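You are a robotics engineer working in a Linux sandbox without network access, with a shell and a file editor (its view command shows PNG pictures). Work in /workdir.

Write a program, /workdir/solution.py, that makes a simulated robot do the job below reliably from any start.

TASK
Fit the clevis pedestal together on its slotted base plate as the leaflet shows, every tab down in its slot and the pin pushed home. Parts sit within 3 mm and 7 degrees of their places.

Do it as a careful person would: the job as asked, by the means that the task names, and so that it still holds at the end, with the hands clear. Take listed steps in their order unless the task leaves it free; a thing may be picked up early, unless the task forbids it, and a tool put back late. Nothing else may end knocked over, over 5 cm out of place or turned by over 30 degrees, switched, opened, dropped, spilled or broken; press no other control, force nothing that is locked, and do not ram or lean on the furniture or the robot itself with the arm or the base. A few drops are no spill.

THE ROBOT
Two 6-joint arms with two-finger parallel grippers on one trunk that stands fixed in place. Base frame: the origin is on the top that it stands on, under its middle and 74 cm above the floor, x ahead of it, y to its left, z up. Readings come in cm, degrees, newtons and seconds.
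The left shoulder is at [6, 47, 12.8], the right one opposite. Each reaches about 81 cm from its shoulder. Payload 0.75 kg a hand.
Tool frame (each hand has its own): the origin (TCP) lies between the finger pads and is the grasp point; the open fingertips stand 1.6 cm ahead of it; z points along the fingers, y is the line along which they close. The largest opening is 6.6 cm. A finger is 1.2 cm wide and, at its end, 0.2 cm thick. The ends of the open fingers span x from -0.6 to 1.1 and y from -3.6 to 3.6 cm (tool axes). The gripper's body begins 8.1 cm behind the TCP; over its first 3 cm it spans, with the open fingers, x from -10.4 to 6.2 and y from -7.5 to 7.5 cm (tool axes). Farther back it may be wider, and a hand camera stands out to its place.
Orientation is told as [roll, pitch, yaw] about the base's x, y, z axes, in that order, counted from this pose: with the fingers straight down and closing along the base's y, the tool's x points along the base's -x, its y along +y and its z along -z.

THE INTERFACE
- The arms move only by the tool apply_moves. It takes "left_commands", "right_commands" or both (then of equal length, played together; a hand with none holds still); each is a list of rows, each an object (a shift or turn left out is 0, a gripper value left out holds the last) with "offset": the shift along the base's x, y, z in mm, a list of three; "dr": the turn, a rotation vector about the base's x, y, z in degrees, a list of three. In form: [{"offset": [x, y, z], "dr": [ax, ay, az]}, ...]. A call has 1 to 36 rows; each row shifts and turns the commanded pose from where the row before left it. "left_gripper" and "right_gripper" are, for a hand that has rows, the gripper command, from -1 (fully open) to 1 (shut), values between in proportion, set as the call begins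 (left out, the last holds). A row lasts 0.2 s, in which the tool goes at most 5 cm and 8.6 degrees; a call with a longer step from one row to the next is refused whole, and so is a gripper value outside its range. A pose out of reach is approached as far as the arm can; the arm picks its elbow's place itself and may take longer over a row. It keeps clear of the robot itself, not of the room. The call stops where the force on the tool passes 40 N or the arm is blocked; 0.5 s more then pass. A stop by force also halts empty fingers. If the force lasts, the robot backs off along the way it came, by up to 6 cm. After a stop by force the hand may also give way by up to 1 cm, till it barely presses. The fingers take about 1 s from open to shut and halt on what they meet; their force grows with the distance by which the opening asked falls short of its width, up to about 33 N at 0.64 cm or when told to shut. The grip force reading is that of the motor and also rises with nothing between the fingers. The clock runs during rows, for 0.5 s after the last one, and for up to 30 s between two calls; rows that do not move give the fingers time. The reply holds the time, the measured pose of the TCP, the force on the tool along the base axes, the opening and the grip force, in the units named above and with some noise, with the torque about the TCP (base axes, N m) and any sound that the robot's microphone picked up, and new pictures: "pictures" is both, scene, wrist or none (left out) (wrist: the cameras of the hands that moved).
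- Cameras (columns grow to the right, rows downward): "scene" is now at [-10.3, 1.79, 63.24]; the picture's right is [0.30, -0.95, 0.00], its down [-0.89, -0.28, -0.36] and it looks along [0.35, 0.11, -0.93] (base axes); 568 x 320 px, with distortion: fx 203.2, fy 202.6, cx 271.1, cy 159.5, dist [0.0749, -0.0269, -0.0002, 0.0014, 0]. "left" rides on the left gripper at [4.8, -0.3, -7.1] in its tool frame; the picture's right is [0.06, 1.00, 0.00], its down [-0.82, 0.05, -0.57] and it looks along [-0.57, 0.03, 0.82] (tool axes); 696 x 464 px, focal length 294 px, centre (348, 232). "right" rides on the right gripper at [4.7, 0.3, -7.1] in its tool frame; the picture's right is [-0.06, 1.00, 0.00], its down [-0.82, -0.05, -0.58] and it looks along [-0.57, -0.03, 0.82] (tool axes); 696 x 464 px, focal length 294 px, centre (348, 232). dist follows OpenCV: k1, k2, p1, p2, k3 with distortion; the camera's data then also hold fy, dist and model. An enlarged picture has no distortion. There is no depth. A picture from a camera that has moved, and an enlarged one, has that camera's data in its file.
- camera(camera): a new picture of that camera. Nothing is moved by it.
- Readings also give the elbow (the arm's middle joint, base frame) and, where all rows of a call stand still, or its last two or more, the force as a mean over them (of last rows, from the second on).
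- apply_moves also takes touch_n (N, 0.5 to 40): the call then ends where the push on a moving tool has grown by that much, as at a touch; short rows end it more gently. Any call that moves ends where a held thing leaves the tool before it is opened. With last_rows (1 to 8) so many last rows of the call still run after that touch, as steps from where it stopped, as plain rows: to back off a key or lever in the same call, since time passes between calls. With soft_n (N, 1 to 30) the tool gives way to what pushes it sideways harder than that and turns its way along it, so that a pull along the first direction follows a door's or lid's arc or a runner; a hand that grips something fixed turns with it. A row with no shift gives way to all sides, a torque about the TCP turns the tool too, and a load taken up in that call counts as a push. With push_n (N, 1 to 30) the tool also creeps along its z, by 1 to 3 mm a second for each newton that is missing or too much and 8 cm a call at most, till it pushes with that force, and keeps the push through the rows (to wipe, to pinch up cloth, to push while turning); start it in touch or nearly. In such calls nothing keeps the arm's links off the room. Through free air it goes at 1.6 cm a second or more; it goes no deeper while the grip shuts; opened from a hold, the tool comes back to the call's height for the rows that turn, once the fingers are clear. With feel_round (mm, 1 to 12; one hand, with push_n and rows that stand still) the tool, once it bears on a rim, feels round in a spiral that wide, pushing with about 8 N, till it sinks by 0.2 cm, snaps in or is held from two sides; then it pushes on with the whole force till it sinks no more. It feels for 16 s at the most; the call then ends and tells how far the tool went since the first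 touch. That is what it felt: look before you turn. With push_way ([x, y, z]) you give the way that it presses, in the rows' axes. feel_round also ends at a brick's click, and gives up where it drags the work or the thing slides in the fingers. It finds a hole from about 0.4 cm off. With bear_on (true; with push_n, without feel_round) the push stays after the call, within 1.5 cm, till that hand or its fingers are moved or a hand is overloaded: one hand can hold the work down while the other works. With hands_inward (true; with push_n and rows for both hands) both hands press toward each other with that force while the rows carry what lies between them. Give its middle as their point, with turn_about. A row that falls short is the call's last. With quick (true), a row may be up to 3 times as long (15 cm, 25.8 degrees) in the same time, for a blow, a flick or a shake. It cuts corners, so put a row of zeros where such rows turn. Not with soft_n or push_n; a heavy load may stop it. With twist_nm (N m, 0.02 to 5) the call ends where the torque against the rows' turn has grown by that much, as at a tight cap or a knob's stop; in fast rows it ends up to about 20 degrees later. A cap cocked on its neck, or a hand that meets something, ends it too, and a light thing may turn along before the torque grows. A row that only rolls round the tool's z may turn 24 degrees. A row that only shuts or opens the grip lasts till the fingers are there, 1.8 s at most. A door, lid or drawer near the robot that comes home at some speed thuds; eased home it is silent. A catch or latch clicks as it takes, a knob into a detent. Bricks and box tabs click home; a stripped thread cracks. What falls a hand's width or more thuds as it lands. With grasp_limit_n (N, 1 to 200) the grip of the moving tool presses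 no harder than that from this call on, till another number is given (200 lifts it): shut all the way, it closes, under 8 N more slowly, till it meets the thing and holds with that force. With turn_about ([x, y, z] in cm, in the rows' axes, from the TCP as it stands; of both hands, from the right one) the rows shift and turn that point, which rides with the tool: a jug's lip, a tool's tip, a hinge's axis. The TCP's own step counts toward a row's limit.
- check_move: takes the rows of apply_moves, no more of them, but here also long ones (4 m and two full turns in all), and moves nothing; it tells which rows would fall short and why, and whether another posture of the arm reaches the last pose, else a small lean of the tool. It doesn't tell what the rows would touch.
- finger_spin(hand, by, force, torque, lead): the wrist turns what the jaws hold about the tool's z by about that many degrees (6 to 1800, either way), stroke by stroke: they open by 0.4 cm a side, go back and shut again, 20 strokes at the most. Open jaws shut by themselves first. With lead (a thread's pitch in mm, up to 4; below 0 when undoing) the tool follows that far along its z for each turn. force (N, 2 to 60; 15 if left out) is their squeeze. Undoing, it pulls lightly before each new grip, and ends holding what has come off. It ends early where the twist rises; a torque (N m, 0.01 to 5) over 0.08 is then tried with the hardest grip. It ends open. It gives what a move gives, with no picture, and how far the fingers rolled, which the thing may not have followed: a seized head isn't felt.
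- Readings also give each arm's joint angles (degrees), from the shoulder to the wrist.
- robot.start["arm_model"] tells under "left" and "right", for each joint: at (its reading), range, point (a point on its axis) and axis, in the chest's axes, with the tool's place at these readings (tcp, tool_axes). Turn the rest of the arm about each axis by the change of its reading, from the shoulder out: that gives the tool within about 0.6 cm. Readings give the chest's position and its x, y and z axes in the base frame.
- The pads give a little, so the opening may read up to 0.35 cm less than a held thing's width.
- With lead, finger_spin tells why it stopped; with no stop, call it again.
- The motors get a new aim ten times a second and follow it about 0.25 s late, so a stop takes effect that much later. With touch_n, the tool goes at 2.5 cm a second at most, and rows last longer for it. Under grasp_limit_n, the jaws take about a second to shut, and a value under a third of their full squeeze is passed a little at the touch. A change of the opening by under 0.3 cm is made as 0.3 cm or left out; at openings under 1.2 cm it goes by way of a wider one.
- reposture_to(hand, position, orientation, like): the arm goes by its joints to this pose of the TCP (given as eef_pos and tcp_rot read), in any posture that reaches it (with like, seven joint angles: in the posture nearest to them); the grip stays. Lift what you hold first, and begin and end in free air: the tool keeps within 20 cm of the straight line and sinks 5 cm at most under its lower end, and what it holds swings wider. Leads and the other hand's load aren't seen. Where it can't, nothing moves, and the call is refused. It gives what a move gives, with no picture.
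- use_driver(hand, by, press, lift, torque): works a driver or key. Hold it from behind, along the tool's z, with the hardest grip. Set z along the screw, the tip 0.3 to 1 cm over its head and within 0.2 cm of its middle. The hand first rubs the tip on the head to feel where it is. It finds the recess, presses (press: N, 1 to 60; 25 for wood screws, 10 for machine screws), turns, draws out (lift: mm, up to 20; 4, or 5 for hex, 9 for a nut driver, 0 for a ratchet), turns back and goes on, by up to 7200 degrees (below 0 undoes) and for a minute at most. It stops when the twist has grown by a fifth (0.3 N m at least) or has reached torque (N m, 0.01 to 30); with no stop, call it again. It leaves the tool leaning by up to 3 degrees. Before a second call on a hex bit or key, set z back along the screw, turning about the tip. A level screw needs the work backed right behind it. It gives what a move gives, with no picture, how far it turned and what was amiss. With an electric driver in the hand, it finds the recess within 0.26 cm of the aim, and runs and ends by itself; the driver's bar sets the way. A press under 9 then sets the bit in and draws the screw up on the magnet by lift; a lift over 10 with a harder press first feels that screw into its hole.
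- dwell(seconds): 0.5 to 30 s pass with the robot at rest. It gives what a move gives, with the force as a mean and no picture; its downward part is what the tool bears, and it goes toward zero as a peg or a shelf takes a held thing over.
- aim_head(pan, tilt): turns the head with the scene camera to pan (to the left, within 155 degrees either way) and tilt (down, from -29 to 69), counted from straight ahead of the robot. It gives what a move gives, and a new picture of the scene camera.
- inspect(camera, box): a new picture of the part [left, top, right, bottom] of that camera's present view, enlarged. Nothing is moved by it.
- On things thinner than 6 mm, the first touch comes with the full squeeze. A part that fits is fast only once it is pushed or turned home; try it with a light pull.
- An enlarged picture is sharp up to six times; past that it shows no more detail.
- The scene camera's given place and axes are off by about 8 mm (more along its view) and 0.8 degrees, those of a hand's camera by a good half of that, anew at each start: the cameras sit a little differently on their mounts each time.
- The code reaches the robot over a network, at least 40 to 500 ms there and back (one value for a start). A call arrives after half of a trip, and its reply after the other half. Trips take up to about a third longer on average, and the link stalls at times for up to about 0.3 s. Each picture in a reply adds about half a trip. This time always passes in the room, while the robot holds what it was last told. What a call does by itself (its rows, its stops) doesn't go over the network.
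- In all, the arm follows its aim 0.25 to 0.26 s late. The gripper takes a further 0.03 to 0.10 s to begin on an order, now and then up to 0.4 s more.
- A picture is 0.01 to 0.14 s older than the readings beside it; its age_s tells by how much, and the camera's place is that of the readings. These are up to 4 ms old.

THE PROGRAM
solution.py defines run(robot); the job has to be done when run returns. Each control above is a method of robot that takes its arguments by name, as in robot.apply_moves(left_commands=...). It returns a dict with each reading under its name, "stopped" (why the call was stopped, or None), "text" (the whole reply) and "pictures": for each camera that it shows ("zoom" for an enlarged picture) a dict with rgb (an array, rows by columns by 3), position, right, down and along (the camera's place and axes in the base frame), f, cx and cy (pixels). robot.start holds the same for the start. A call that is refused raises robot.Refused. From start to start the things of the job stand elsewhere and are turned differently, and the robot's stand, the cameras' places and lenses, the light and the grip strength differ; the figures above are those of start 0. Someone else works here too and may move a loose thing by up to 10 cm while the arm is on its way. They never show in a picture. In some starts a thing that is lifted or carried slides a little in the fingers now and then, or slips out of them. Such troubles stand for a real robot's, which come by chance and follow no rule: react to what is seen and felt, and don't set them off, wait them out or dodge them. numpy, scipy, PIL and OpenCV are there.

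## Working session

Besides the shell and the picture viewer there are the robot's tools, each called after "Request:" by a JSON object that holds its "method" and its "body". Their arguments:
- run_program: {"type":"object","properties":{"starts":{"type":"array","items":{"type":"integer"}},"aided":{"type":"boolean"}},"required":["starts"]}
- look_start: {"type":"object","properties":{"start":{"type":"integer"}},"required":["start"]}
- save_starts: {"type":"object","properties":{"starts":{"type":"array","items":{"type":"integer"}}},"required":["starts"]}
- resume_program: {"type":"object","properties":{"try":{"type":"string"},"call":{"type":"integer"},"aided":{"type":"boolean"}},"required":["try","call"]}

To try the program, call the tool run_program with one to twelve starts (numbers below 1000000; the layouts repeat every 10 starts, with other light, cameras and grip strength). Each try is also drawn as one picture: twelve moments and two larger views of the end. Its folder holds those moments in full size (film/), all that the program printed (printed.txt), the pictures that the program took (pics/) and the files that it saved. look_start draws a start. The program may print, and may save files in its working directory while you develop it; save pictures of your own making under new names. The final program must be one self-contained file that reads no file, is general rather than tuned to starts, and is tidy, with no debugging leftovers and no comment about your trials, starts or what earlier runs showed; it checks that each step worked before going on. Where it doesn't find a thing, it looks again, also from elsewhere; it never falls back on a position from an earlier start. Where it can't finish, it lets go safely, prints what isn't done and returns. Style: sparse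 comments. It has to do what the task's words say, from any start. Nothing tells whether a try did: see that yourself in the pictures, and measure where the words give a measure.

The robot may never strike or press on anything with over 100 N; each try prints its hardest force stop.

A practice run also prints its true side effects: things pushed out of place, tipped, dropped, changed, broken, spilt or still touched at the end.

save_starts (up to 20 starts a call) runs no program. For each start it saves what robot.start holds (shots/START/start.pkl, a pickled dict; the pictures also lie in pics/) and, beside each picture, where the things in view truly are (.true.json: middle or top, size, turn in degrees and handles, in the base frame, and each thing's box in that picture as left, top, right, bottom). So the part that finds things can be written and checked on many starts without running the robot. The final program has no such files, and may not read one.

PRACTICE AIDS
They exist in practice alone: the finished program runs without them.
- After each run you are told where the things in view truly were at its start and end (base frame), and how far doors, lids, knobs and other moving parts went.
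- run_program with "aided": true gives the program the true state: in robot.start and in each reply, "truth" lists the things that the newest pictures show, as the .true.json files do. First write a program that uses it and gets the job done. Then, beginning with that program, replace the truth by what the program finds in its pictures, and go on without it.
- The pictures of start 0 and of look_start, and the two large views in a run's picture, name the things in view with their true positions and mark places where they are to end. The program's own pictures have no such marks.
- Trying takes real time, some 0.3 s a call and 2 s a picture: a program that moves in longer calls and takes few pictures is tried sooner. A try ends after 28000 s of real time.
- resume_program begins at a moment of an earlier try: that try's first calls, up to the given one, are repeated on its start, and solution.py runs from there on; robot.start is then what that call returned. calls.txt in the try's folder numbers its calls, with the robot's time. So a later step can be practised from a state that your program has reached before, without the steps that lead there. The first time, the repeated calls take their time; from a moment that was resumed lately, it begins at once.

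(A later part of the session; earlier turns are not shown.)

Request:
{"method": "run_program", "body": {"starts": [20,21,22,23,24,25,26,27,28,29], "aided": true}}

```text
start 20: the program ran to its end; ended at 729 s after 392 calls; force stops 0; side effects: ped gusset is still touched; picture: runs/023_start20/film.png
truly, at the start (base frame, cm): slotted base plate middle [18.2, -0.8, 0.3], turned 61.0 degrees; long web middle [14.0, -18.0, 3.7], turned -180.0 degrees; end gusset middle [6.0, 17.7, 3.1], turned -180.0 degrees; clevis lug middle [6.0, 26.8, 3.2], turned -180.0 degrees; long web middle [14.0, -22.5, 3.7], turned -180.0 degrees; end gusset middle [6.0, 22.2, 3.1], turned -180.0 degrees; clevis lug middle [6.0, 31.3, 3.2], turned -180.0 degrees; cross web middle [14.0, -27.0, 3.4], turned -180.0 degrees; cross web middle [14.0, -31.5, 3.4], turned -180.0 degrees; cross web middle [14.0, -36.0, 3.4], turned -180.0 degrees; threaded boss middle [31.6, 7.6, 1.0], turned 75.0 degrees; threaded boss middle [24.7, 23.1, 1.0], turned 62.0 degrees; threaded boss middle [31.2, 27.1, 1.0], turned 91.0 degrees; threaded boss middle [21.0, 41.0, 1.0], turned 56.0 degrees; top plate middle [15.0, 21.5, 2.1], turned 90.0 degrees; clevis pin middle [14.9, 34.0, 2.2], turned 90.0 degrees
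truly, at the end (base frame, cm): slotted base plate middle [18.5, -0.1, 0.3], turned 61.0 degrees; long web middle [20.0, -1.0, 3.1], turned -119.0 degrees; end gusset middle [21.8, 5.9, 2.5], turned 61.0 degrees; clevis lug middle [6.0, 26.8, 3.2], turned -180.0 degrees; long web middle [16.9, 0.8, 3.1], turned -119.0 degrees; cross web middle [16.2, -4.0, 2.8], turned -29.0 degrees; cross web middle [18.4, -0.1, 2.8], turned -29.0 degrees; cross web middle [20.7, 3.8, 2.8], turned -29.0 degrees; threaded boss middle [31.6, 7.6, 1.0], turned 75.0 degrees; threaded boss middle [24.7, 23.1, 1.0], turned 62.0 degrees; threaded boss middle [31.2, 27.1, 1.0], turned 91.0 degrees; top plate middle [15.0, 21.5, 2.1], turned 90.0 degrees; leaflet middle [-23.8, 1.9, 13.3], turned 105.0 degrees
TROUBLE 545.9 a pose is out of the left arm's reach
TROUBLE 575.1 a pose is out of the left arm's reach
TROUBLE 604.1 a pose is out of the left arm's reach
TROUBLE 633.0 a pose is out of the left arm's reach
TROUBLE 661.9 a pose is out of the left arm's reach
TROUBLE 690.6 a pose is out of the left arm's reach
TROUBLE 721.8 a pose is out of the left arm's reach
Not fitted: 1 x end gusset, 4 x threaded boss, 1 x top plate, 2 x clevis lug, 1 x clevis pin

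start 21: the program ran to its end; ended at 587 s after 392 calls; force stops 0; side effects: ped gusset is still touched; picture: runs/023_start21/film.png
truly, at the start (base frame, cm): slotted base plate middle [13.9, -2.4, 0.3], turned 82.0 degrees; long web middle [14.0, -18.0, 3.7], turned -180.0 degrees; end gusset middle [6.0, 17.7, 3.1], turned -180.0 degrees; clevis lug middle [6.0, 26.8, 3.2], turned -180.0 degrees; long web middle [14.0, -22.5, 3.7], turned -180.0 degrees; end gusset middle [6.0, 22.2, 3.1], turned -180.0 degrees; clevis lug middle [6.0, 31.3, 3.2], turned -180.0 degrees; cross web middle [14.0, -27.0, 3.4], turned -180.0 degrees; cross web middle [14.0, -31.5, 3.4], turned -180.0 degrees; cross web middle [14.0, -36.0, 3.4], turned -180.0 degrees; threaded boss middle [31.3, 18.1, 1.0], turned 98.0 degrees; threaded boss middle [22.6, 19.0, 1.0], turned 89.0 degrees; threaded boss middle [26.2, 26.4, 1.0], turned 114.0 degrees; threaded boss middle [20.1, 39.8, 1.0], turned 91.0 degrees; top plate middle [15.0, 21.5, 2.1], turned 90.0 degrees; clevis pin middle [14.9, 34.0, 2.2], turned 90.0 degrees
truly, at the end (base frame, cm): slotted base plate middle [13.6, -2.5, 0.3], turned 81.0 degrees; long web middle [11.8, -2.3, 3.1], turned -99.0 degrees; end gusset middle [14.7, 4.2, 2.5], turned 81.0 degrees; clevis lug middle [6.0, 26.8, 3.2], turned -180.0 degrees; long web middle [15.4, -2.8, 3.1], turned -99.0 degrees; cross web middle [12.9, -7.0, 2.8], turned 171.0 degrees; cross web middle [13.6, -2.5, 2.8], turned 171.0 degrees; cross web middle [14.4, 1.9, 2.8], turned 171.0 degrees; threaded boss middle [31.3, 18.1, 1.0], turned 98.0 degrees; threaded boss middle [22.6, 19.0, 1.0], turned 89.0 degrees; threaded boss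 middle [26.2, 26.4, 1.0], turned 114.0 degrees; top plate middle [15.0, 21.5, 2.1], turned 90.0 degrees; leaflet middle [-18.3, -8.1, 13.3], turned 96.0 degrees; try square middle [-28.0, 50.0, 0.4], turned 76.0 degrees
TROUBLE 438.1 a pose is out of the left arm's reach
TROUBLE 461.3 a pose is out of the left arm's reach
TROUBLE 484.8 a pose is out of the left arm's reach
TROUBLE 508.8 a pose is out of the left arm's reach
TROUBLE 532.5 a pose is out of the left arm's reach
TROUBLE 555.8 a pose is out of the left arm's reach
TROUBLE 579.2 a pose is out of the left arm's reach
Not fitted: 1 x end gusset, 4 x threaded boss, 1 x top plate, 2 x clevis lug, 1 x clevis pin

start 22: the program ran to its end; ended at 927 s after 537 calls; force stops 0; side effects: none; picture: runs/023_start22/film.png
truly, at the start (base frame, cm): slotted base plate middle [14.3, -4.5, 0.3], turned 88.0 degrees; long web middle [14.0, -18.0, 3.7], turned -180.0 degrees; end gusset middle [6.0, 17.7, 3.1], turned 180.0 degrees; clevis lug middle [6.0, 26.8, 3.2], turned -180.0 degrees; long web middle [14.0, -22.5, 3.7], turned -180.0 degrees; end gusset middle [6.0, 22.2, 3.1], turned 180.0 degrees; clevis lug middle [6.0, 31.3, 3.2], turned -180.0 degrees; cross web middle [14.0, -27.0, 3.4], turned -180.0 degrees; cross web middle [14.0, -31.5, 3.4], turned -180.0 degrees; cross web middle [14.0, -36.0, 3.4], turned -180.0 degrees; threaded boss middle [19.2, 8.7, 1.0], turned 89.0 degrees; threaded boss middle [26.5, 10.7, 1.0], turned 106.0 degrees; threaded boss middle [31.9, 19.2, 1.0], turned 102.0 degrees; threaded boss middle [25.5, 25.7, 1.0], turned 127.0 degrees; top plate middle [13.2, 22.1, 2.1], turned 89.0 degrees; clevis pin middle [15.0, 34.0, 2.2], turned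 90.0 degrees
truly, at the end (base frame, cm): slotted base plate middle [14.3, -4.6, 0.3], turned 88.0 degrees; long web middle [12.4, -4.5, 3.1], turned -92.0 degrees; end gusset middle [14.5, 2.2, 2.5], turned 88.0 degrees; clevis lug middle [6.0, 26.8, 3.2], turned -180.0 degrees; long web middle [16.0, -4.6, 3.1], turned -92.0 degrees; end gusset middle [14.0, -11.4, 2.5], turned -92.0 degrees; clevis lug middle [6.0, 31.3, 3.2], turned -180.0 degrees; cross web middle [14.1, -9.1, 2.8], turned 178.0 degrees; cross web middle [14.2, -4.6, 2.8], turned 178.0 degrees; cross web middle [14.4, -0.1, 2.8], turned 178.0 degrees; threaded boss middle [19.4, 3.0, 1.1], turned 33.0 degrees; threaded boss middle [9.8, 3.4, 1.1], turned 116.0 degrees; threaded boss middle [9.1, -12.2, 1.1], turned 48.0 degrees; threaded boss middle [25.5, 25.7, 1.0], turned 127.0 degrees; top plate middle [13.2, 22.1, 2.1], turned 89.0 degrees; clevis pin middle [15.0, 34.0, 2.2], turned 90.0 degrees
TROUBLE 455.4 stopped in row 27 (left hand): the arm was blocked (hand on the other arm); the commanded pose is now the measured one
TROUBLE 457.7 reposture_to was refused: it found no way there; nothing moved
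TROUBLE 723.0 the fingers missed the threaded boss
TROUBLE 771.1 the fingers missed the threaded boss
TROUBLE 819.8 the fingers missed the threaded boss
TROUBLE 869.3 the fingers missed the threaded boss
TROUBLE 918.5 the fingers missed the threaded boss
Not fitted: 1 x threaded boss, 1 x top plate, 2 x clevis lug, 1 x clevis pin

start 23: the program ran to its end; ended at 13 s after 20 calls; force stops 0; side effects: none; picture: runs/023_start23/film.png
truly, at the start (base frame, cm): slotted base plate middle [14.4, 0.1, 0.3], turned 82.0 degrees; long web middle [14.0, -18.0, 3.7], turned -180.0 degrees; end gusset middle [6.0, 17.7, 3.1], turned 180.0 degrees; clevis lug middle [6.0, 26.8, 3.2], turned -180.0 degrees; long web middle [14.0, -22.5, 3.7], turned -180.0 degrees; end gusset middle [6.0, 22.2, 3.1], turned 180.0 degrees; clevis lug middle [6.0, 31.3, 3.2], turned -180.0 degrees; cross web middle [14.0, -27.0, 3.4], turned -180.0 degrees; cross web middle [14.0, -31.5, 3.4], turned -180.0 degrees; cross web middle [14.0, -36.0, 3.4], turned -180.0 degrees; threaded boss middle [24.8, 14.4, 1.0], turned 91.0 degrees; threaded boss middle [28.2, 21.5, 1.0], turned 101.0 degrees; threaded boss middle [28.6, 26.0, 1.0], turned 109.0 degrees; threaded boss middle [31.3, 31.8, 1.0], turned 77.0 degrees; top plate middle [14.6, 21.9, 2.1], turned 92.0 degrees; clevis pin middle [15.0, 34.0, 2.2], turned 90.0 degrees
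truly, at the end (base frame, cm): slotted base plate middle [14.4, 0.1, 0.3], turned 82.0 degrees; long web middle [14.0, -18.0, 3.7], turned -180.0 degrees; end gusset middle [6.0, 17.7, 3.1], turned 180.0 degrees; clevis lug middle [6.0, 26.8, 3.2], turned -180.0 degrees; long web middle [14.0, -22.5, 3.7], turned -180.0 degrees; end gusset middle [6.0, 22.2, 3.1], turned 180.0 degrees; clevis lug middle [6.0, 31.3, 3.2], turned -180.0 degrees; cross web middle [14.0, -27.0, 3.4], turned -180.0 degrees; cross web middle [14.0, -31.5, 3.4], turned -180.0 degrees; cross web middle [14.0, -36.0, 3.4], turned -180.0 degrees; threaded boss middle [24.8, 14.4, 1.0], turned 91.0 degrees; threaded boss middle [28.2, 21.5, 1.0], turned 101.0 degrees; threaded boss middle [28.6, 26.0, 1.0], turned 109.0 degrees; threaded boss middle [31.3, 31.8, 1.0], turned 77.0 degrees; top plate middle [14.6, 21.9, 2.1], turned 92.0 degrees; clevis pin middle [15.0, 34.0, 2.2], turned 90.0 degrees
Stopped: the base plate is not to be seen.
Not fitted: 2 x long web, 3 x cross web, 2 x end gusset, 4 x threaded boss, 1 x top plate, 2 x clevis lug, 1 x clevis pin

start 24: the program ran to its end; ended at 580 s after 379 calls; force stops 0; side effects: ped gusset is still touched; picture: runs/023_start24/film.png
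truly, at the start (base frame, cm): slotted base plate middle [18.1, -0.6, 0.3], turned 84.0 degrees; long web middle [14.0, -18.0, 3.7], turned -180.0 degrees; end gusset middle [6.0, 17.7, 3.1], turned 180.0 degrees; clevis lug middle [6.0, 26.8, 3.2], turned -180.0 degrees; long web middle [14.0, -22.5, 3.7], turned -180.0 degrees; end gusset middle [6.0, 22.2, 3.1], turned 180.0 degrees; clevis lug middle [6.0, 31.3, 3.2], turned -180.0 degrees; cross web middle [14.0, -27.0, 3.4], turned -180.0 degrees; cross web middle [14.0, -31.5, 3.4], turned -180.0 degrees; cross web middle [14.0, -36.0, 3.4], turned -180.0 degrees; threaded boss middle [29.7, 12.1, 1.0], turned 87.0 degrees; threaded boss middle [30.8, 22.3, 1.0], turned 58.0 degrees; threaded boss middle [24.1, 21.7, 1.0], turned 127.0 degrees; threaded boss middle [25.2, 29.2, 1.0], turned 76.0 degrees; top plate middle [15.0, 21.5, 2.1], turned 90.0 degrees; clevis pin middle [15.0, 34.0, 2.2], turned 90.0 degrees
truly, at the end (base frame, cm): slotted base plate middle [18.1, -0.6, 0.3], turned 84.0 degrees; long web middle [16.3, -0.4, 3.1], turned -96.0 degrees; end gusset middle [18.9, 6.1, 2.5], turned 84.0 degrees; clevis lug middle [6.0, 26.8, 3.2], turned -180.0 degrees; long web middle [19.9, -0.8, 3.1], turned -96.0 degrees; cross web middle [17.6, -5.1, 2.8], turned 174.0 degrees; cross web middle [18.1, -0.6, 2.8], turned 174.0 degrees; cross web middle [18.6, 3.8, 2.8], turned 173.0 degrees; threaded boss middle [29.7, 12.1, 1.0], turned 87.0 degrees; threaded boss middle [30.8, 22.3, 1.0], turned 58.0 degrees; threaded boss middle [24.1, 21.7, 1.0], turned 127.0 degrees; threaded boss middle [25.2, 29.2, 1.0], turned 76.0 degrees; top plate middle [15.0, 21.5, 2.1], turned 90.0 degrees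; leaflet middle [-23.5, 4.9, 13.3], turned 106.0 degrees; try square middle [-28.0, 50.0, 0.4], turned 76.0 degrees
TROUBLE 422.1 a pose is out of the left arm's reach
TROUBLE 446.3 a pose is out of the left arm's reach
TROUBLE 471.3 a pose is out of the left arm's reach
TROUBLE 495.9 a pose is out of the left arm's reach
TROUBLE 521.3 a pose is out of the left arm's reach
TROUBLE 546.9 a pose is out of the left arm's reach
TROUBLE 572.4 a pose is out of the left arm's reach
Not fitted: 1 x end gusset, 4 x threaded boss, 1 x top plate, 2 x clevis lug, 1 x clevis pin

start 25: the program ran to its end; ended at 645 s after 423 calls; force stops 0; side effects: ped gusset is still touched; picture: runs/023_start25/film.png
truly, at the start (base frame, cm): slotted base plate middle [15.5, 1.6, 0.3], turned 82.0 degrees; long web middle [14.0, -18.0, 3.7], turned -180.0 degrees; end gusset middle [6.0, 17.7, 3.1], turned 180.0 degrees; clevis lug middle [6.0, 26.8, 3.2], turned -180.0 degrees; long web middle [14.0, -22.5, 3.7], turned -180.0 degrees; end gusset middle [6.0, 22.2, 3.1], turned 180.0 degrees; clevis lug middle [6.0, 31.3, 3.2], turned -180.0 degrees; cross web middle [14.0, -27.0, 3.4], turned -180.0 degrees; cross web middle [14.0, -31.5, 3.4], turned -180.0 degrees; cross web middle [14.0, -36.0, 3.4], turned -180.0 degrees; threaded boss middle [27.3, 9.1, 1.0], turned 116.0 degrees; threaded boss middle [23.1, 24.0, 1.0], turned 65.0 degrees; threaded boss middle [29.7, 22.9, 1.0], turned 54.0 degrees; threaded boss middle [22.9, 30.9, 1.0], turned 98.0 degrees; top plate middle [13.2, 22.0, 2.1], turned 90.0 degrees; clevis pin middle [15.0, 34.0, 2.2], turned 90.0 degrees
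truly, at the end (base frame, cm): slotted base plate middle [15.5, 1.6, 0.3], turned 82.0 degrees; long web middle [13.7, 1.9, 3.1], turned -98.0 degrees; end gusset middle [16.3, 8.4, 2.5], turned 82.0 degrees; long web middle [17.3, 1.4, 3.1], turned -98.0 degrees; cross web middle [14.9, -2.8, 2.8], turned 173.0 degrees; cross web middle [15.5, 1.6, 2.8], turned 172.0 degrees; cross web middle [16.1, 6.1, 2.8], turned -8.0 degrees; threaded boss middle [27.3, 9.1, 1.0], turned 116.0 degrees; threaded boss middle [23.1, 24.0, 1.0], turned 65.0 degrees; threaded boss middle [29.7, 22.9, 1.0], turned 54.0 degrees; threaded boss middle [22.9, 30.9, 1.0], turned 98.0 degrees; top plate middle [13.2, 22.0, 2.1], turned 90.0 degrees; leaflet middle [-18.9, 3.4, 13.3], turned 96.0 degrees; try square middle [-28.0, 50.0, 0.4], turned 76.0 degrees
TROUBLE 487.0 a pose is out of the left arm's reach
TROUBLE 511.9 a pose is out of the left arm's reach
TROUBLE 537.1 a pose is out of the left arm's reach
TROUBLE 562.3 a pose is out of the left arm's reach
TROUBLE 587.0 a pose is out of the left arm's reach
TROUBLE 611.7 a pose is out of the left arm's reach
TROUBLE 636.6 a pose is out of the left arm's reach
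Not fitted: 1 x end gusset, 4 x threaded boss, 1 x top plate, 2 x clevis lug, 1 x clevis pin

start 26: the program ran to its end; ended at 1102 s after 701 calls; force stops 0; side effects: none; picture: runs/023_start26/film.png
truly, at the start (base frame, cm): slotted base plate middle [16.2, -2.0, 0.3], turned 96.0 degrees; long web middle [19.0, -18.0, 3.7], turned -180.0 degrees; end gusset middle [11.0, 17.7, 3.1], turned 180.0 degrees; clevis lug middle [11.0, 26.8, 3.2], turned -180.0 degrees; long web middle [19.0, -22.5, 3.7], turned -180.0 degrees; end gusset middle [11.0, 22.2, 3.1], turned 180.0 degrees; clevis lug middle [11.0, 31.3, 3.2], turned -180.0 degrees; cross web middle [19.0, -27.0, 3.4], turned -180.0 degrees; cross web middle [19.0, -31.5, 3.4], turned -180.0 degrees; cross web middle [19.0, -36.0, 3.4], turned -180.0 degrees; threaded boss middle [29.0, 12.3, 1.0], turned 107.0 degrees; threaded boss middle [29.8, 18.7, 1.0], turned 68.0 degrees; threaded boss middle [28.1, 26.9, 1.0], turned 76.0 degrees; threaded boss middle [25.1, 41.1, 1.0], turned 122.0 degrees; top plate middle [20.0, 21.5, 2.1], turned 90.0 degrees; clevis pin middle [20.0, 34.0, 2.2], turned 90.0 degrees
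truly, at the end (base frame, cm): slotted base plate middle [16.2, -2.0, 0.3], turned 96.0 degrees; long web middle [14.4, -2.3, 3.1], turned -84.0 degrees; end gusset middle [15.5, 4.7, 2.5], turned 96.0 degrees; clevis lug middle [16.1, -0.8, 8.2], turned -174.0 degrees; long web middle [18.0, -1.9, 3.1], turned -84.0 degrees; end gusset middle [17.0, -8.8, 2.5], turned -84.0 degrees; clevis lug middle [16.4, -3.3, 8.2], turned -174.0 degrees; cross web middle [16.7, -6.5, 2.8], turned -174.0 degrees; cross web middle [16.2, -2.0, 2.8], turned -174.0 degrees; cross web middle [15.7, 2.4, 2.8], turned -174.0 degrees; threaded boss middle [20.1, 6.3, 1.1], turned 47.0 degrees; threaded boss middle [10.6, 5.1, 1.1], turned 95.0 degrees; threaded boss middle [12.3, -10.3, 1.1], turned 16.0 degrees; threaded boss middle [21.9, -9.2, 1.1], turned 80.0 degrees; top plate middle [16.2, -2.1, 5.9], turned 96.0 degrees; clevis pin middle [16.2, -1.5, 8.7], turned 96.0 degrees
TROUBLE 451.4 stopped in row 17 (left hand): the arm was blocked (hand on the other arm); the commanded pose is now the measured one
TROUBLE 616.5 the fingers missed the threaded boss
TROUBLE 828.2 stopped in row 1 (left hand): the held thing left the tool; the commanded pose is now the measured one
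The pedestal is fitted together.

start 27: the program ran to its end; ended at 538 s after 360 calls; force stops 0; side effects: ped gusset is still touched; picture: runs/023_start27/film.png
truly, at the start (base frame, cm): slotted base plate middle [16.5, -0.9, 0.3], turned 75.0 degrees; long web middle [14.0, -18.0, 3.7], turned -180.0 degrees; end gusset middle [6.0, 17.7, 3.1], turned 180.0 degrees; clevis lug middle [6.0, 26.8, 3.2], turned -180.0 degrees; long web middle [14.0, -22.5, 3.7], turned -180.0 degrees; end gusset middle [6.0, 22.2, 3.1], turned 180.0 degrees; clevis lug middle [6.0, 31.3, 3.2], turned -180.0 degrees; cross web middle [14.0, -27.0, 3.4], turned -180.0 degrees; cross web middle [14.0, -31.5, 3.4], turned -180.0 degrees; cross web middle [14.0, -36.0, 3.4], turned -180.0 degrees; threaded boss middle [30.4, 12.4, 1.0], turned 82.0 degrees; threaded boss middle [31.4, 17.4, 1.0], turned 102.0 degrees; threaded boss middle [31.3, 23.4, 1.0], turned 67.0 degrees; threaded boss middle [23.5, 26.4, 1.0], turned 73.0 degrees; top plate middle [14.8, 21.9, 2.1], turned 90.0 degrees; clevis pin middle [15.0, 34.0, 2.2], turned 90.0 degrees
truly, at the end (base frame, cm): slotted base plate middle [16.5, -0.9, 0.3], turned 75.0 degrees; long web middle [18.3, -1.4, 3.1], turned -106.0 degrees; end gusset middle [18.3, 5.7, 2.5], turned 75.0 degrees; long web middle [14.8, -0.4, 3.1], turned -106.0 degrees; cross web middle [15.4, -5.2, 2.8], turned -16.0 degrees; cross web middle [16.5, -0.9, 2.8], turned -15.0 degrees; cross web middle [17.8, 3.4, 2.8], turned -15.0 degrees; threaded boss middle [30.4, 12.4, 1.0], turned 82.0 degrees; threaded boss middle [31.4, 17.4, 1.0], turned 102.0 degrees; threaded boss middle [31.3, 23.4, 1.0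], turned 67.0 degrees; threaded boss middle [23.5, 26.4, 1.0], turned 73.0 degrees; top plate middle [14.8, 21.9, 2.1], turned 90.0 degrees; leaflet middle [-16.9, 8.0, 13.3], turned 91.0 degrees; try square middle [-28.0, 50.0, 0.4], turned 76.0 degrees
TROUBLE 397.3 a pose is out of the left arm's reach
TROUBLE 418.5 a pose is out of the left arm's reach
TROUBLE 439.8 a pose is out of the left arm's reach
TROUBLE 462.8 a pose is out of the left arm's reach
TROUBLE 485.0 a pose is out of the left arm's reach
TROUBLE 507.1 a pose is out of the left arm's reach
TROUBLE 530.0 a pose is out of the left arm's reach
Not fitted: 1 x end gusset, 4 x threaded boss, 1 x top plate, 2 x clevis lug, 1 x clevis pin

start 28: the program ran to its end; ended at 586 s after 379 calls; force stops 0; side effects: ped gusset is still touched; picture: runs/023_start28/film.png
truly, at the start (base frame, cm): slotted base plate middle [17.3, -2.3, 0.3], turned 90.0 degrees; long web middle [14.0, -18.0, 3.7], turned -180.0 degrees; end gusset middle [6.0, 17.7, 3.1], turned -180.0 degrees; clevis lug middle [6.0, 26.8, 3.2], turned -180.0 degrees; long web middle [14.0, -22.5, 3.7], turned -180.0 degrees; end gusset middle [6.0, 22.2, 3.1], turned -180.0 degrees; clevis lug middle [6.0, 31.3, 3.2], turned -180.0 degrees; cross web middle [14.0, -27.0, 3.4], turned -180.0 degrees; cross web middle [14.0, -31.5, 3.4], turned -180.0 degrees; cross web middle [14.0, -36.0, 3.4], turned -180.0 degrees; threaded boss middle [27.9, 9.5, 1.0], turned 68.0 degrees; threaded boss middle [30.4, 19.2, 1.0], turned 70.0 degrees; threaded boss middle [25.0, 23.6, 1.0], turned 84.0 degrees; threaded boss middle [25.5, 35.1, 1.0], turned 118.0 degrees; top plate middle [13.6, 21.7, 2.1], turned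 84.0 degrees; clevis pin middle [14.9, 34.0, 2.2], turned 90.0 degrees
truly, at the end (base frame, cm): slotted base plate middle [17.1, -2.5, 0.3], turned 90.0 degrees; long web middle [15.3, -2.5, 3.1], turned -90.0 degrees; end gusset middle [17.1, 4.3, 2.5], turned 90.0 degrees; clevis lug middle [6.0, 26.8, 3.2], turned -180.0 degrees; long web middle [18.9, -2.5, 3.1], turned -90.0 degrees; end gusset middle [5.6, 23.8, 6.2], turned 178.0 degrees; clevis lug middle [6.0, 31.3, 3.2], turned -180.0 degrees; cross web middle [17.1, -7.0, 2.8], turned -180.0 degrees; cross web middle [17.1, -2.5, 2.8], turned 180.0 degrees; cross web middle [17.1, 2.0, 2.8], turned -180.0 degrees; threaded boss middle [27.9, 9.5, 1.0], turned 68.0 degrees; threaded boss middle [30.4, 19.2, 1.0], turned 70.0 degrees; threaded boss middle [25.0, 23.6, 1.0], turned 84.0 degrees; threaded boss middle [25.5, 35.1, 1.0], turned 118.0 degrees; top plate middle [13.6, 21.7, 2.1], turned 84.0 degrees; clevis pin middle [14.9, 34.0, 2.2], turned 90.0 degrees
TROUBLE 421.3 no clear way for the left hand
TROUBLE 446.8 no clear way for the left hand
TROUBLE 473.6 no clear way for the left hand
TROUBLE 500.9 no clear way for the left hand
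TROUBLE 528.0 no clear way for the left hand
TROUBLE 553.8 no clear way for the left hand
TROUBLE 579.9 no clear way for the left hand
Not fitted: 1 x end gusset, 4 x threaded boss, 1 x top plate, 2 x clevis lug, 1 x clevis pin

start 29: the program ran to its end; ended at 2438 s after 1571 calls; force stops 0; side effects: ped pin is still touched; ped lug is still touched; picture: runs/023_start29/film.png
truly, at the start (base frame, cm): slotted base plate middle [17.5, -1.3, 0.3], turned 76.0 degrees; long web middle [19.0, -18.0, 3.7], turned -180.0 degrees; end gusset middle [11.0, 17.7, 3.1], turned 180.0 degrees; clevis lug middle [11.0, 26.8, 3.2], turned -180.0 degrees; long web middle [19.0, -22.5, 3.7], turned -180.0 degrees; end gusset middle [11.0, 22.2, 3.1], turned 180.0 degrees; clevis lug middle [11.0, 31.3, 3.2], turned -180.0 degrees; cross web middle [19.0, -27.0, 3.4], turned -180.0 degrees; cross web middle [19.0, -31.5, 3.4], turned -180.0 degrees; cross web middle [19.0, -36.0, 3.4], turned -180.0 degrees; threaded boss middle [30.0, 17.4, 1.0], turned 71.0 degrees; threaded boss middle [34.5, 18.1, 1.0], turned 130.0 degrees; threaded boss middle [27.4, 26.9, 1.0], turned 85.0 degrees; threaded boss middle [28.8, 40.4, 1.0], turned 53.0 degrees; top plate middle [20.0, 21.5, 2.1], turned 90.0 degrees; clevis pin middle [20.0, 34.0, 2.2], turned 90.0 degrees
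truly, at the end (base frame, cm): slotted base plate middle [17.4, -1.1, 0.3], turned 75.0 degrees; long web middle [15.7, -0.6, 3.1], turned -105.0 degrees; end gusset middle [19.2, 5.5, 2.5], turned 75.0 degrees; clevis lug middle [32.0, -0.4, 16.9], turned -104.0 degrees; long web middle [19.2, -1.5, 3.1], turned -105.0 degrees; end gusset middle [15.7, -7.7, 2.5], turned -105.0 degrees; clevis lug middle [32.6, -0.5, 16.9], turned -104.0 degrees; cross web middle [16.3, -5.4, 2.8], turned 165.0 degrees; cross web middle [17.5, -1.0, 2.8], turned 165.0 degrees; cross web middle [18.6, 3.3, 2.8], turned 165.0 degrees; threaded boss middle [14.8, 7.7, 1.1], turned 49.0 degrees; threaded boss middle [24.1, 5.2, 1.1], turned 55.0 degrees; threaded boss middle [10.8, -7.4, 1.1], turned 18.0 degrees; threaded boss middle [20.1, -9.9, 1.1], turned -14.0 degrees; top plate middle [17.5, -1.0, 5.9], turned 75.0 degrees; clevis pin middle [30.9, -0.3, 17.5], turned 166.0 degrees
TROUBLE 1212.1 the clevis pin does not go in
TROUBLE 1414.2 the clevis pin does not go in
TROUBLE 1609.4 the clevis pin does not go in
TROUBLE 1817.9 the clevis pin does not go in
TROUBLE 2022.7 the clevis pin does not go in
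TROUBLE 2221.0 the clevis pin does not go in
TROUBLE 2426.0 the clevis pin does not go in
Not fitted: 1 x clevis pin
```

```bash
cd /workdir; for s in 20 21 22 23 24 25 26 27 28 29; do stat -c '%y %n' runs/023_start$s/film.png runs/023_start$s/log.txt | cut -c12-19 | tr '\n' ' '; echo $s; done; f() { grep -v "^[0-9]*     at\|register" runs/023_start$1/log.txt | awk "\$1>=$2 && \$1<=$3" | cut -c1-330; }; echo 26; f 26 400 520; f 26 590 620; f 26 805 900; f 26 1050 1200
```

```text
00:00:00 03:52:59 20
00:00:00 03:49:23 21
00:00:00 03:57:42 22
00:00:00 03:30:57 23
00:00:00 03:49:02 24
00:00:00 03:51:23 25
00:00:00 04:07:24 26
00:00:00 03:47:42 27
00:00:00 03:49:58 28
00:00:00 05:19:17 29
26
402   spot 0.88 116 [ 3.8   0.17  0.77  0.13 -0.13 -0.36] [ 0.01 -0.01  0.03]
405   spot 0.93 95 [ 3.4   0.67  0.2   0.19 -0.11 -0.31] [ 0.02 -0.06  0.95]
414   grasp left 3.9 31.2 [ 0.06  0.44  0.85 -0.18  0.26 -0.18]
427   spot 0.95 193 [-0.59 -2.03 -0.72 -0.41  0.74 -0.39] [ 0.   -0.01  0.01]
430   spot 0.94 133 [-0.93 -2.28 -0.51 -0.35  0.74 -0.34] [-0.16 -0.92  0.88]
441   grasp right 4.1 31.0 [-0.19  1.13  0.04 -0.01  0.06 -0.36]
447     STOP apply_moves stopped in row 17 (left hand): the arm was blocked (hand on the other arm); the commanded pose is now the measured one
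451 TROUBLE stopped in row 17 (left hand): the arm was blocked (hand on the other arm); the commanded pose is now the measured one
462 search []
462 == end gusset | r tip[ 5.  0. 12.] at[290.  15. 109.] z[-0.02  0.5  -0.86] face92 | r tip[ 5.  0. 12.] at[177. -99.  33.] z[-0.05  0.5  -0.87] face96
480   look [0.79 0.88] 173 [ 1.53  0.02 -1.06 -0.29  0.63 -0.22] base [168.71 -20.88  96.05]
497   examine [0.86 0.87] 97 [0.16 0.22]
497 == threaded boss | l tip[0. 0. 4.] at[296. 121.  26.] z[-0. -0. -1.] face-52 | l tip[0. 0. 4.] at[207.  59.  26.] z[ 0.  0. -1.] face-114
507   spot 0.88 212 [ 2.96 -1.13 -0.84  0.06 -0.22 -0.18] [ 0.  0. -0.]
510   spot 0.90 215 [ 2.98 -0.71 -1.06  0.07 -0.34 -0.99] [-0.38  0.41  0.93]
518   grasp left 20.4 31.2 [-0.39  0.1  -0.28  0.06  0.15  0.04]
590   examine [0.71 0.86] 215 [0.55 0.95]
590 == threaded boss | l tip[-1.  0.  5.] at[286. 268.  26.] z[ 0.09 -0.09 -0.99] face-45 | l tip[-1.  0.  5.] at[ 129. -104.   27.] z[-0.02 -0.13 -0.99] face-99
604   spot 0.86 205 [ 3.15  0.62 -0.96  0.34 -0.23 -0.08] [-0. -0. -0.]
607   spot 0.87 201 [ 3.07  0.4  -0.74  0.48 -0.15  0.66] [-0.18  0.04  0.56]
613   grasp left 0.0 23.3 [ 0.32 -0.22  0.53  0.16  0.2   0.02]
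616 TROUBLE the fingers missed the threaded boss
815   spot 0.90 166 [ 2.68  0.17  0.6   0.11 -0.2  -0.27] [-0.   -0.    0.01]
818   spot 0.93 127 [ 2.67  0.46  0.11  0.01  0.32 -0.39] [-0.26 -0.01  0.69]
826   grasp left 5.5 30.7 [-0.44  0.28 -0.6   0.13 -0.31 -0.01]
827     STOP apply_moves stopped in row 1 (left hand): the held thing left the tool; the commanded pose is now the measured one
828 TROUBLE stopped in row 1 (left hand): the held thing left the tool; the commanded pose is now the measured one
843 search ['clevis lug']
857 == clevis lug | l tip[ 0.  0. 27.] at[120. 268.  54.] z[ 0. -0. -1.] face-0 | l tip[ 0.  0. 27.] at[170.  -7. 105.] z[ 0.  0. -1.] face6
869   spot 0.86 181 [-0.08  0.35  0.78  0.44 -0.24 -0.16] [-0.01 -0.01  0.03]
872   spot 0.90 122 [-0.18 -0.02  0.98  0.   -0.59 -0.22] [-0.1  -0.11  0.01]
878   grasp left 5.5 31.2 [-0.5  -0.27 -0.83  0.07 -0.12  0.19]
886   look [0.76 0.75] 222 [0.14 0.45 1.1  0.61 0.79 0.27] base [168.87 -20.46  96.15]
899   examine [0.75 0.8 ] 257 [0.15 0.04]
899 == clevis lug | l tip[ 0.  0. 27.] at[118. 313.  54.] z[ 0.  0. -1.] face0 | l tip[ 0.  0. 27.] at[173. -33. 105.] z[ 0.  0. -1.] face6
1069   press right 11.25 10.389870277232525 0.0 [1.31 1.82 1.69] [-0.2 -3.   1.2]
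1070   press right 11.25 10.389870277232525 3.139870277232525 [-0.29  3.37  0.78] [-0.6 -2.7 -0.2]
1071   press right 11.25 10.389870277232525 5.639870277232525 [-2.03  6.38 -0.52] [-0.3 -2.4  0.2]
1072   press right 11.25 10.389870277232525 8.139870277232525 [-0.77  7.78 -0.83] [-2.5 -2.8 -0.1]
1074   press right 11.25 10.389870277232525 10.639870277232525 [-1.53  9.79 -1.13] [-0.6 -2.4  0.4]
1075   press right 11.25 10.389870277232525 13.139870277232525 [-0.7  12.67 -0.92] [-0.1 -2.9  0.7]
1075     lug [0.05 0.12]
1075     lug [0.04 0.39]
1077   press right 11.25 10.389870277232525 15.639870277232525 [-1.34 15.43  0.89] [-0.9 -3.2 -1. ]
1077     lug [0.07 0.13]
1077     lug [0.01 0.29]
1080   press right 11.25 10.389870277232525 18.139870277232525 [-1.63 17.31  0.63] [-1.2 -3.7  0.4]
1080     lug [0.05 0.14]
1080     lug [-0.01  0.27]
1082   press right 11.25 10.389870277232525 20.639870277232525 [-1.24 20.93  0.7 ] [-0.6 -3.9  0.8]
1082     lug [0.14 1.11]
1082     lug [0.35 6.08]
1084   press right 11.25 10.389870277232525 23.139870277232525 [-0.83 22.8   0.04] [ 0.3 -5.  -1.3]
1084     lug [0.19 1.94]
1084     lug [ 0.55 10.26]
1090   examine [0.85 0.85] 178 [0.96 0.19]
```

```bash
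cd /workdir && f() { grep -v "register" runs/023_start$1/log.txt | awk "\$1>=$2 && \$1<=$3" | cut -c1-150; }; grep "== clevis pin" runs/023_start29/log.txt | head -1; t=$(grep "== clevis pin" runs/023_start29/log.txt | head -1 | cut -d' ' -f1); f 29 $((t+25)) $((t+85))
```

```text
788 == clevis pin | l tip[-8.  0.  5.] at[204. 314.  33.] z[ 0.   -0.13 -0.99] face-90 | l tip[-8.  0.  5.] at[169. -41.  99.] z[ 0.22 -0.19 -0.96] face-106
813   grasp left 23.0 32.8 [-0.62  0.09 -0.07  0.18  0.05  0.19]
832   look [0.82] 113 [-0.13 -1.11 -1.77 -0.35 -0.71  1.03] base [179.12  -8.74  75.89]
835     at [-65.83   2.59 -12.16   0.78  -0.75  -0.39] [ 0.2 -6.  -1.3]
837     at [-63.12   1.69  -2.19   0.37  -0.18   0.06] [ 0.3 -6.8 -1.4]
839     at [-61.21  -0.4   -0.44  -0.23  -0.2    0.05] [ 0.7 -7.3 -2.5]
839     at [-61.21  -0.4   -0.44  -0.23  -0.2    0.05] [ 0.7 -7.3 -2.5]
841     at [-56.39   0.42   0.2   -0.12  -0.39   0.05] [-0.1 -6.7 -0.7]
841   look [0.84] 117 [-0.29  0.41  0.25  0.07 -0.28  0.02] base [179.38  -8.53  75.86]
843     at [-55.39   0.08  -0.81   0.01   0.13  -0.15] [ 0.4 -7.3 -0.8]
843   look [0.8] 103 [-0.01 -0.24 -0.29 -0.26 -0.17 -0.13] base [179.39  -8.49  75.84]
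846     at [-52.34  -0.46  -0.56   0.15   0.34  -0.06] [ 0.3 -6.7 -1.5]
846   look [0.84] 116 [ 0.07  0.31  0.08 -0.13  0.15  0.08] base [179.72  -8.47  75.82]
848     at [-50.26  -0.38  -0.87  -0.21   0.35   0.08] [ 0.8 -7.  -1.5]
848   look [0.81] 111 [ 0.17  0.08  0.15 -0.28  0.04  0.09] base [179.76  -8.18  75.83]
850     at [-46.09  -0.31  -0.79  -0.13   0.35  -0.33] [-0.7 -6.9 -1.9]
850   look [0.79] 108 [-0.11 -0.07  0.13 -0.38 -0.    0.05] base [179.87  -8.15  75.8 ]
852     at [-41.13  -0.22  -0.54  -0.01   0.07  -0.28] [ 0.4 -3.5 -2.2]
852   look [0.8] 106 [ 0.04  0.04 -0.15  0.31  0.37 -0.  ] base [179.82  -8.2   75.82]
855     at [-37.6   -0.02   0.21  -0.03   0.25  -0.05] [ 0.7 -6.2 -1.3]
855   look [0.79] 104 [-0.31  0.09  0.12 -0.33 -0.31  0.03] base [179.76  -8.15  75.82]
855     lug [-0.   -0.08]
858     at [-31.84  -0.26   0.06   0.14   0.06   0.01] [ 0.5 -7.2 -1.5]
858   look [0.82] 104 [-0.1   0.05  0.09  0.44  0.21 -0.15] base [179.85  -8.15  75.82]
858     lug [ 0.2  -0.08]
861     at [-29.88  -0.84   0.03  -0.12   0.24   0.07] [ 1.9 -6.9 -1.7]
861   look [0.83] 98 [ 0.37 -0.26 -0.03 -0.26  0.04 -0.09] base [179.88  -7.84  75.79]
861     lug [ 0.13 -0.23]
863     at [-27.77   0.09   0.06  -0.08   0.25  -0.21] [ 0.1 -6.9 -1.6]
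863   look [0.79] 97 [-0.71  0.24 -0.28  0.29  0.32 -0.04] base [179.99  -7.52  75.77]
863     lug [0.38 0.52]
865     at [-25.99   0.23   0.36   0.1    0.2   -0.1 ] [ 1.4 -6.7 -0.9]
865   look [0.8] 99 [ 0.85  0.18  0.19 -0.16 -0.36 -0.18] base [179.87  -7.6   75.79]
865     lug [ 0.1  -0.14]
868     at [-21.29  -0.58   0.1   -0.02   0.19  -0.41] [-0.6 -6.1 -1.5]
868   look [0.79] 92 [ 0.01 -0.47 -0.17 -0.34 -0.14 -0.02] base [180.04  -7.77  75.73]
868     lug [-0.11 -0.07]
870     at [-15.28   0.83  -0.32   0.23  -0.    -0.19] [-0.4 -3.  -3. ]
870   look [0.76] 93 [ 0.18  0.49  0.06  0.04 -0.11  0.11] base [180.02  -7.8   75.75]
870     lug [-0.04 -1.5 ]
872     at [-11.97  -0.08   0.13   0.06   0.38   0.03] [-0.1 -4.8 -2.5]
872   look [0.81] 83 [ 0.09 -0.21 -0.01 -0.39  0.16 -0.12] base [179.84  -7.67  75.82]
872     lug [ 0.03 -0.01]
872     lug [0.35 4.61]
```

```bash
cd /workdir && wc -l src/*.py dev/*.py
```

```text
    84 src/a_geom.py
   254 src/b_shape.py
   133 src/c_parts.py
   206 src/d_vision.py
   228 src/e_arm.py
   157 src/f_rig.py
   142 src/fa_survey.py
   160 src/g_bench.py
   206 src/h_plan.py
   179 src/i_eyes.py
   297 src/k_job.py
    17 dev/an1.py
    15 dev/cal1.py
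    25 dev/cal2.py
    64 dev/dbg.py
    27 dev/exp_base.py
    18 dev/fing.py
    23 dev/fing2.py
    13 dev/g.py
    52 dev/geo1.py
    47 dev/geo2.py
    17 dev/geo3.py
    25 dev/geo4.py
    15 dev/hv.py
    27 dev/kin.py
    10 dev/kq.py
    28 dev/lib.py
    13 dev/lp.py
    15 dev/plot.py
    10 dev/pv.py
    16 dev/racks.py
    19 dev/racks2.py
     7 dev/sub.py
    10 dev/t1.py
    24 dev/t_plan.py
    24 dev/t_self.py
    14 dev/t_survey.py
    16 dev/x_al.py
    30 dev/x_hand.py
    16 dev/x_id.py
    59 dev/x_ins.py
     6 dev/x_pan.py
    32 dev/x_pin.py
    17 dev/x_self.py
    19 dev/x_settle.py
  2816 total
```

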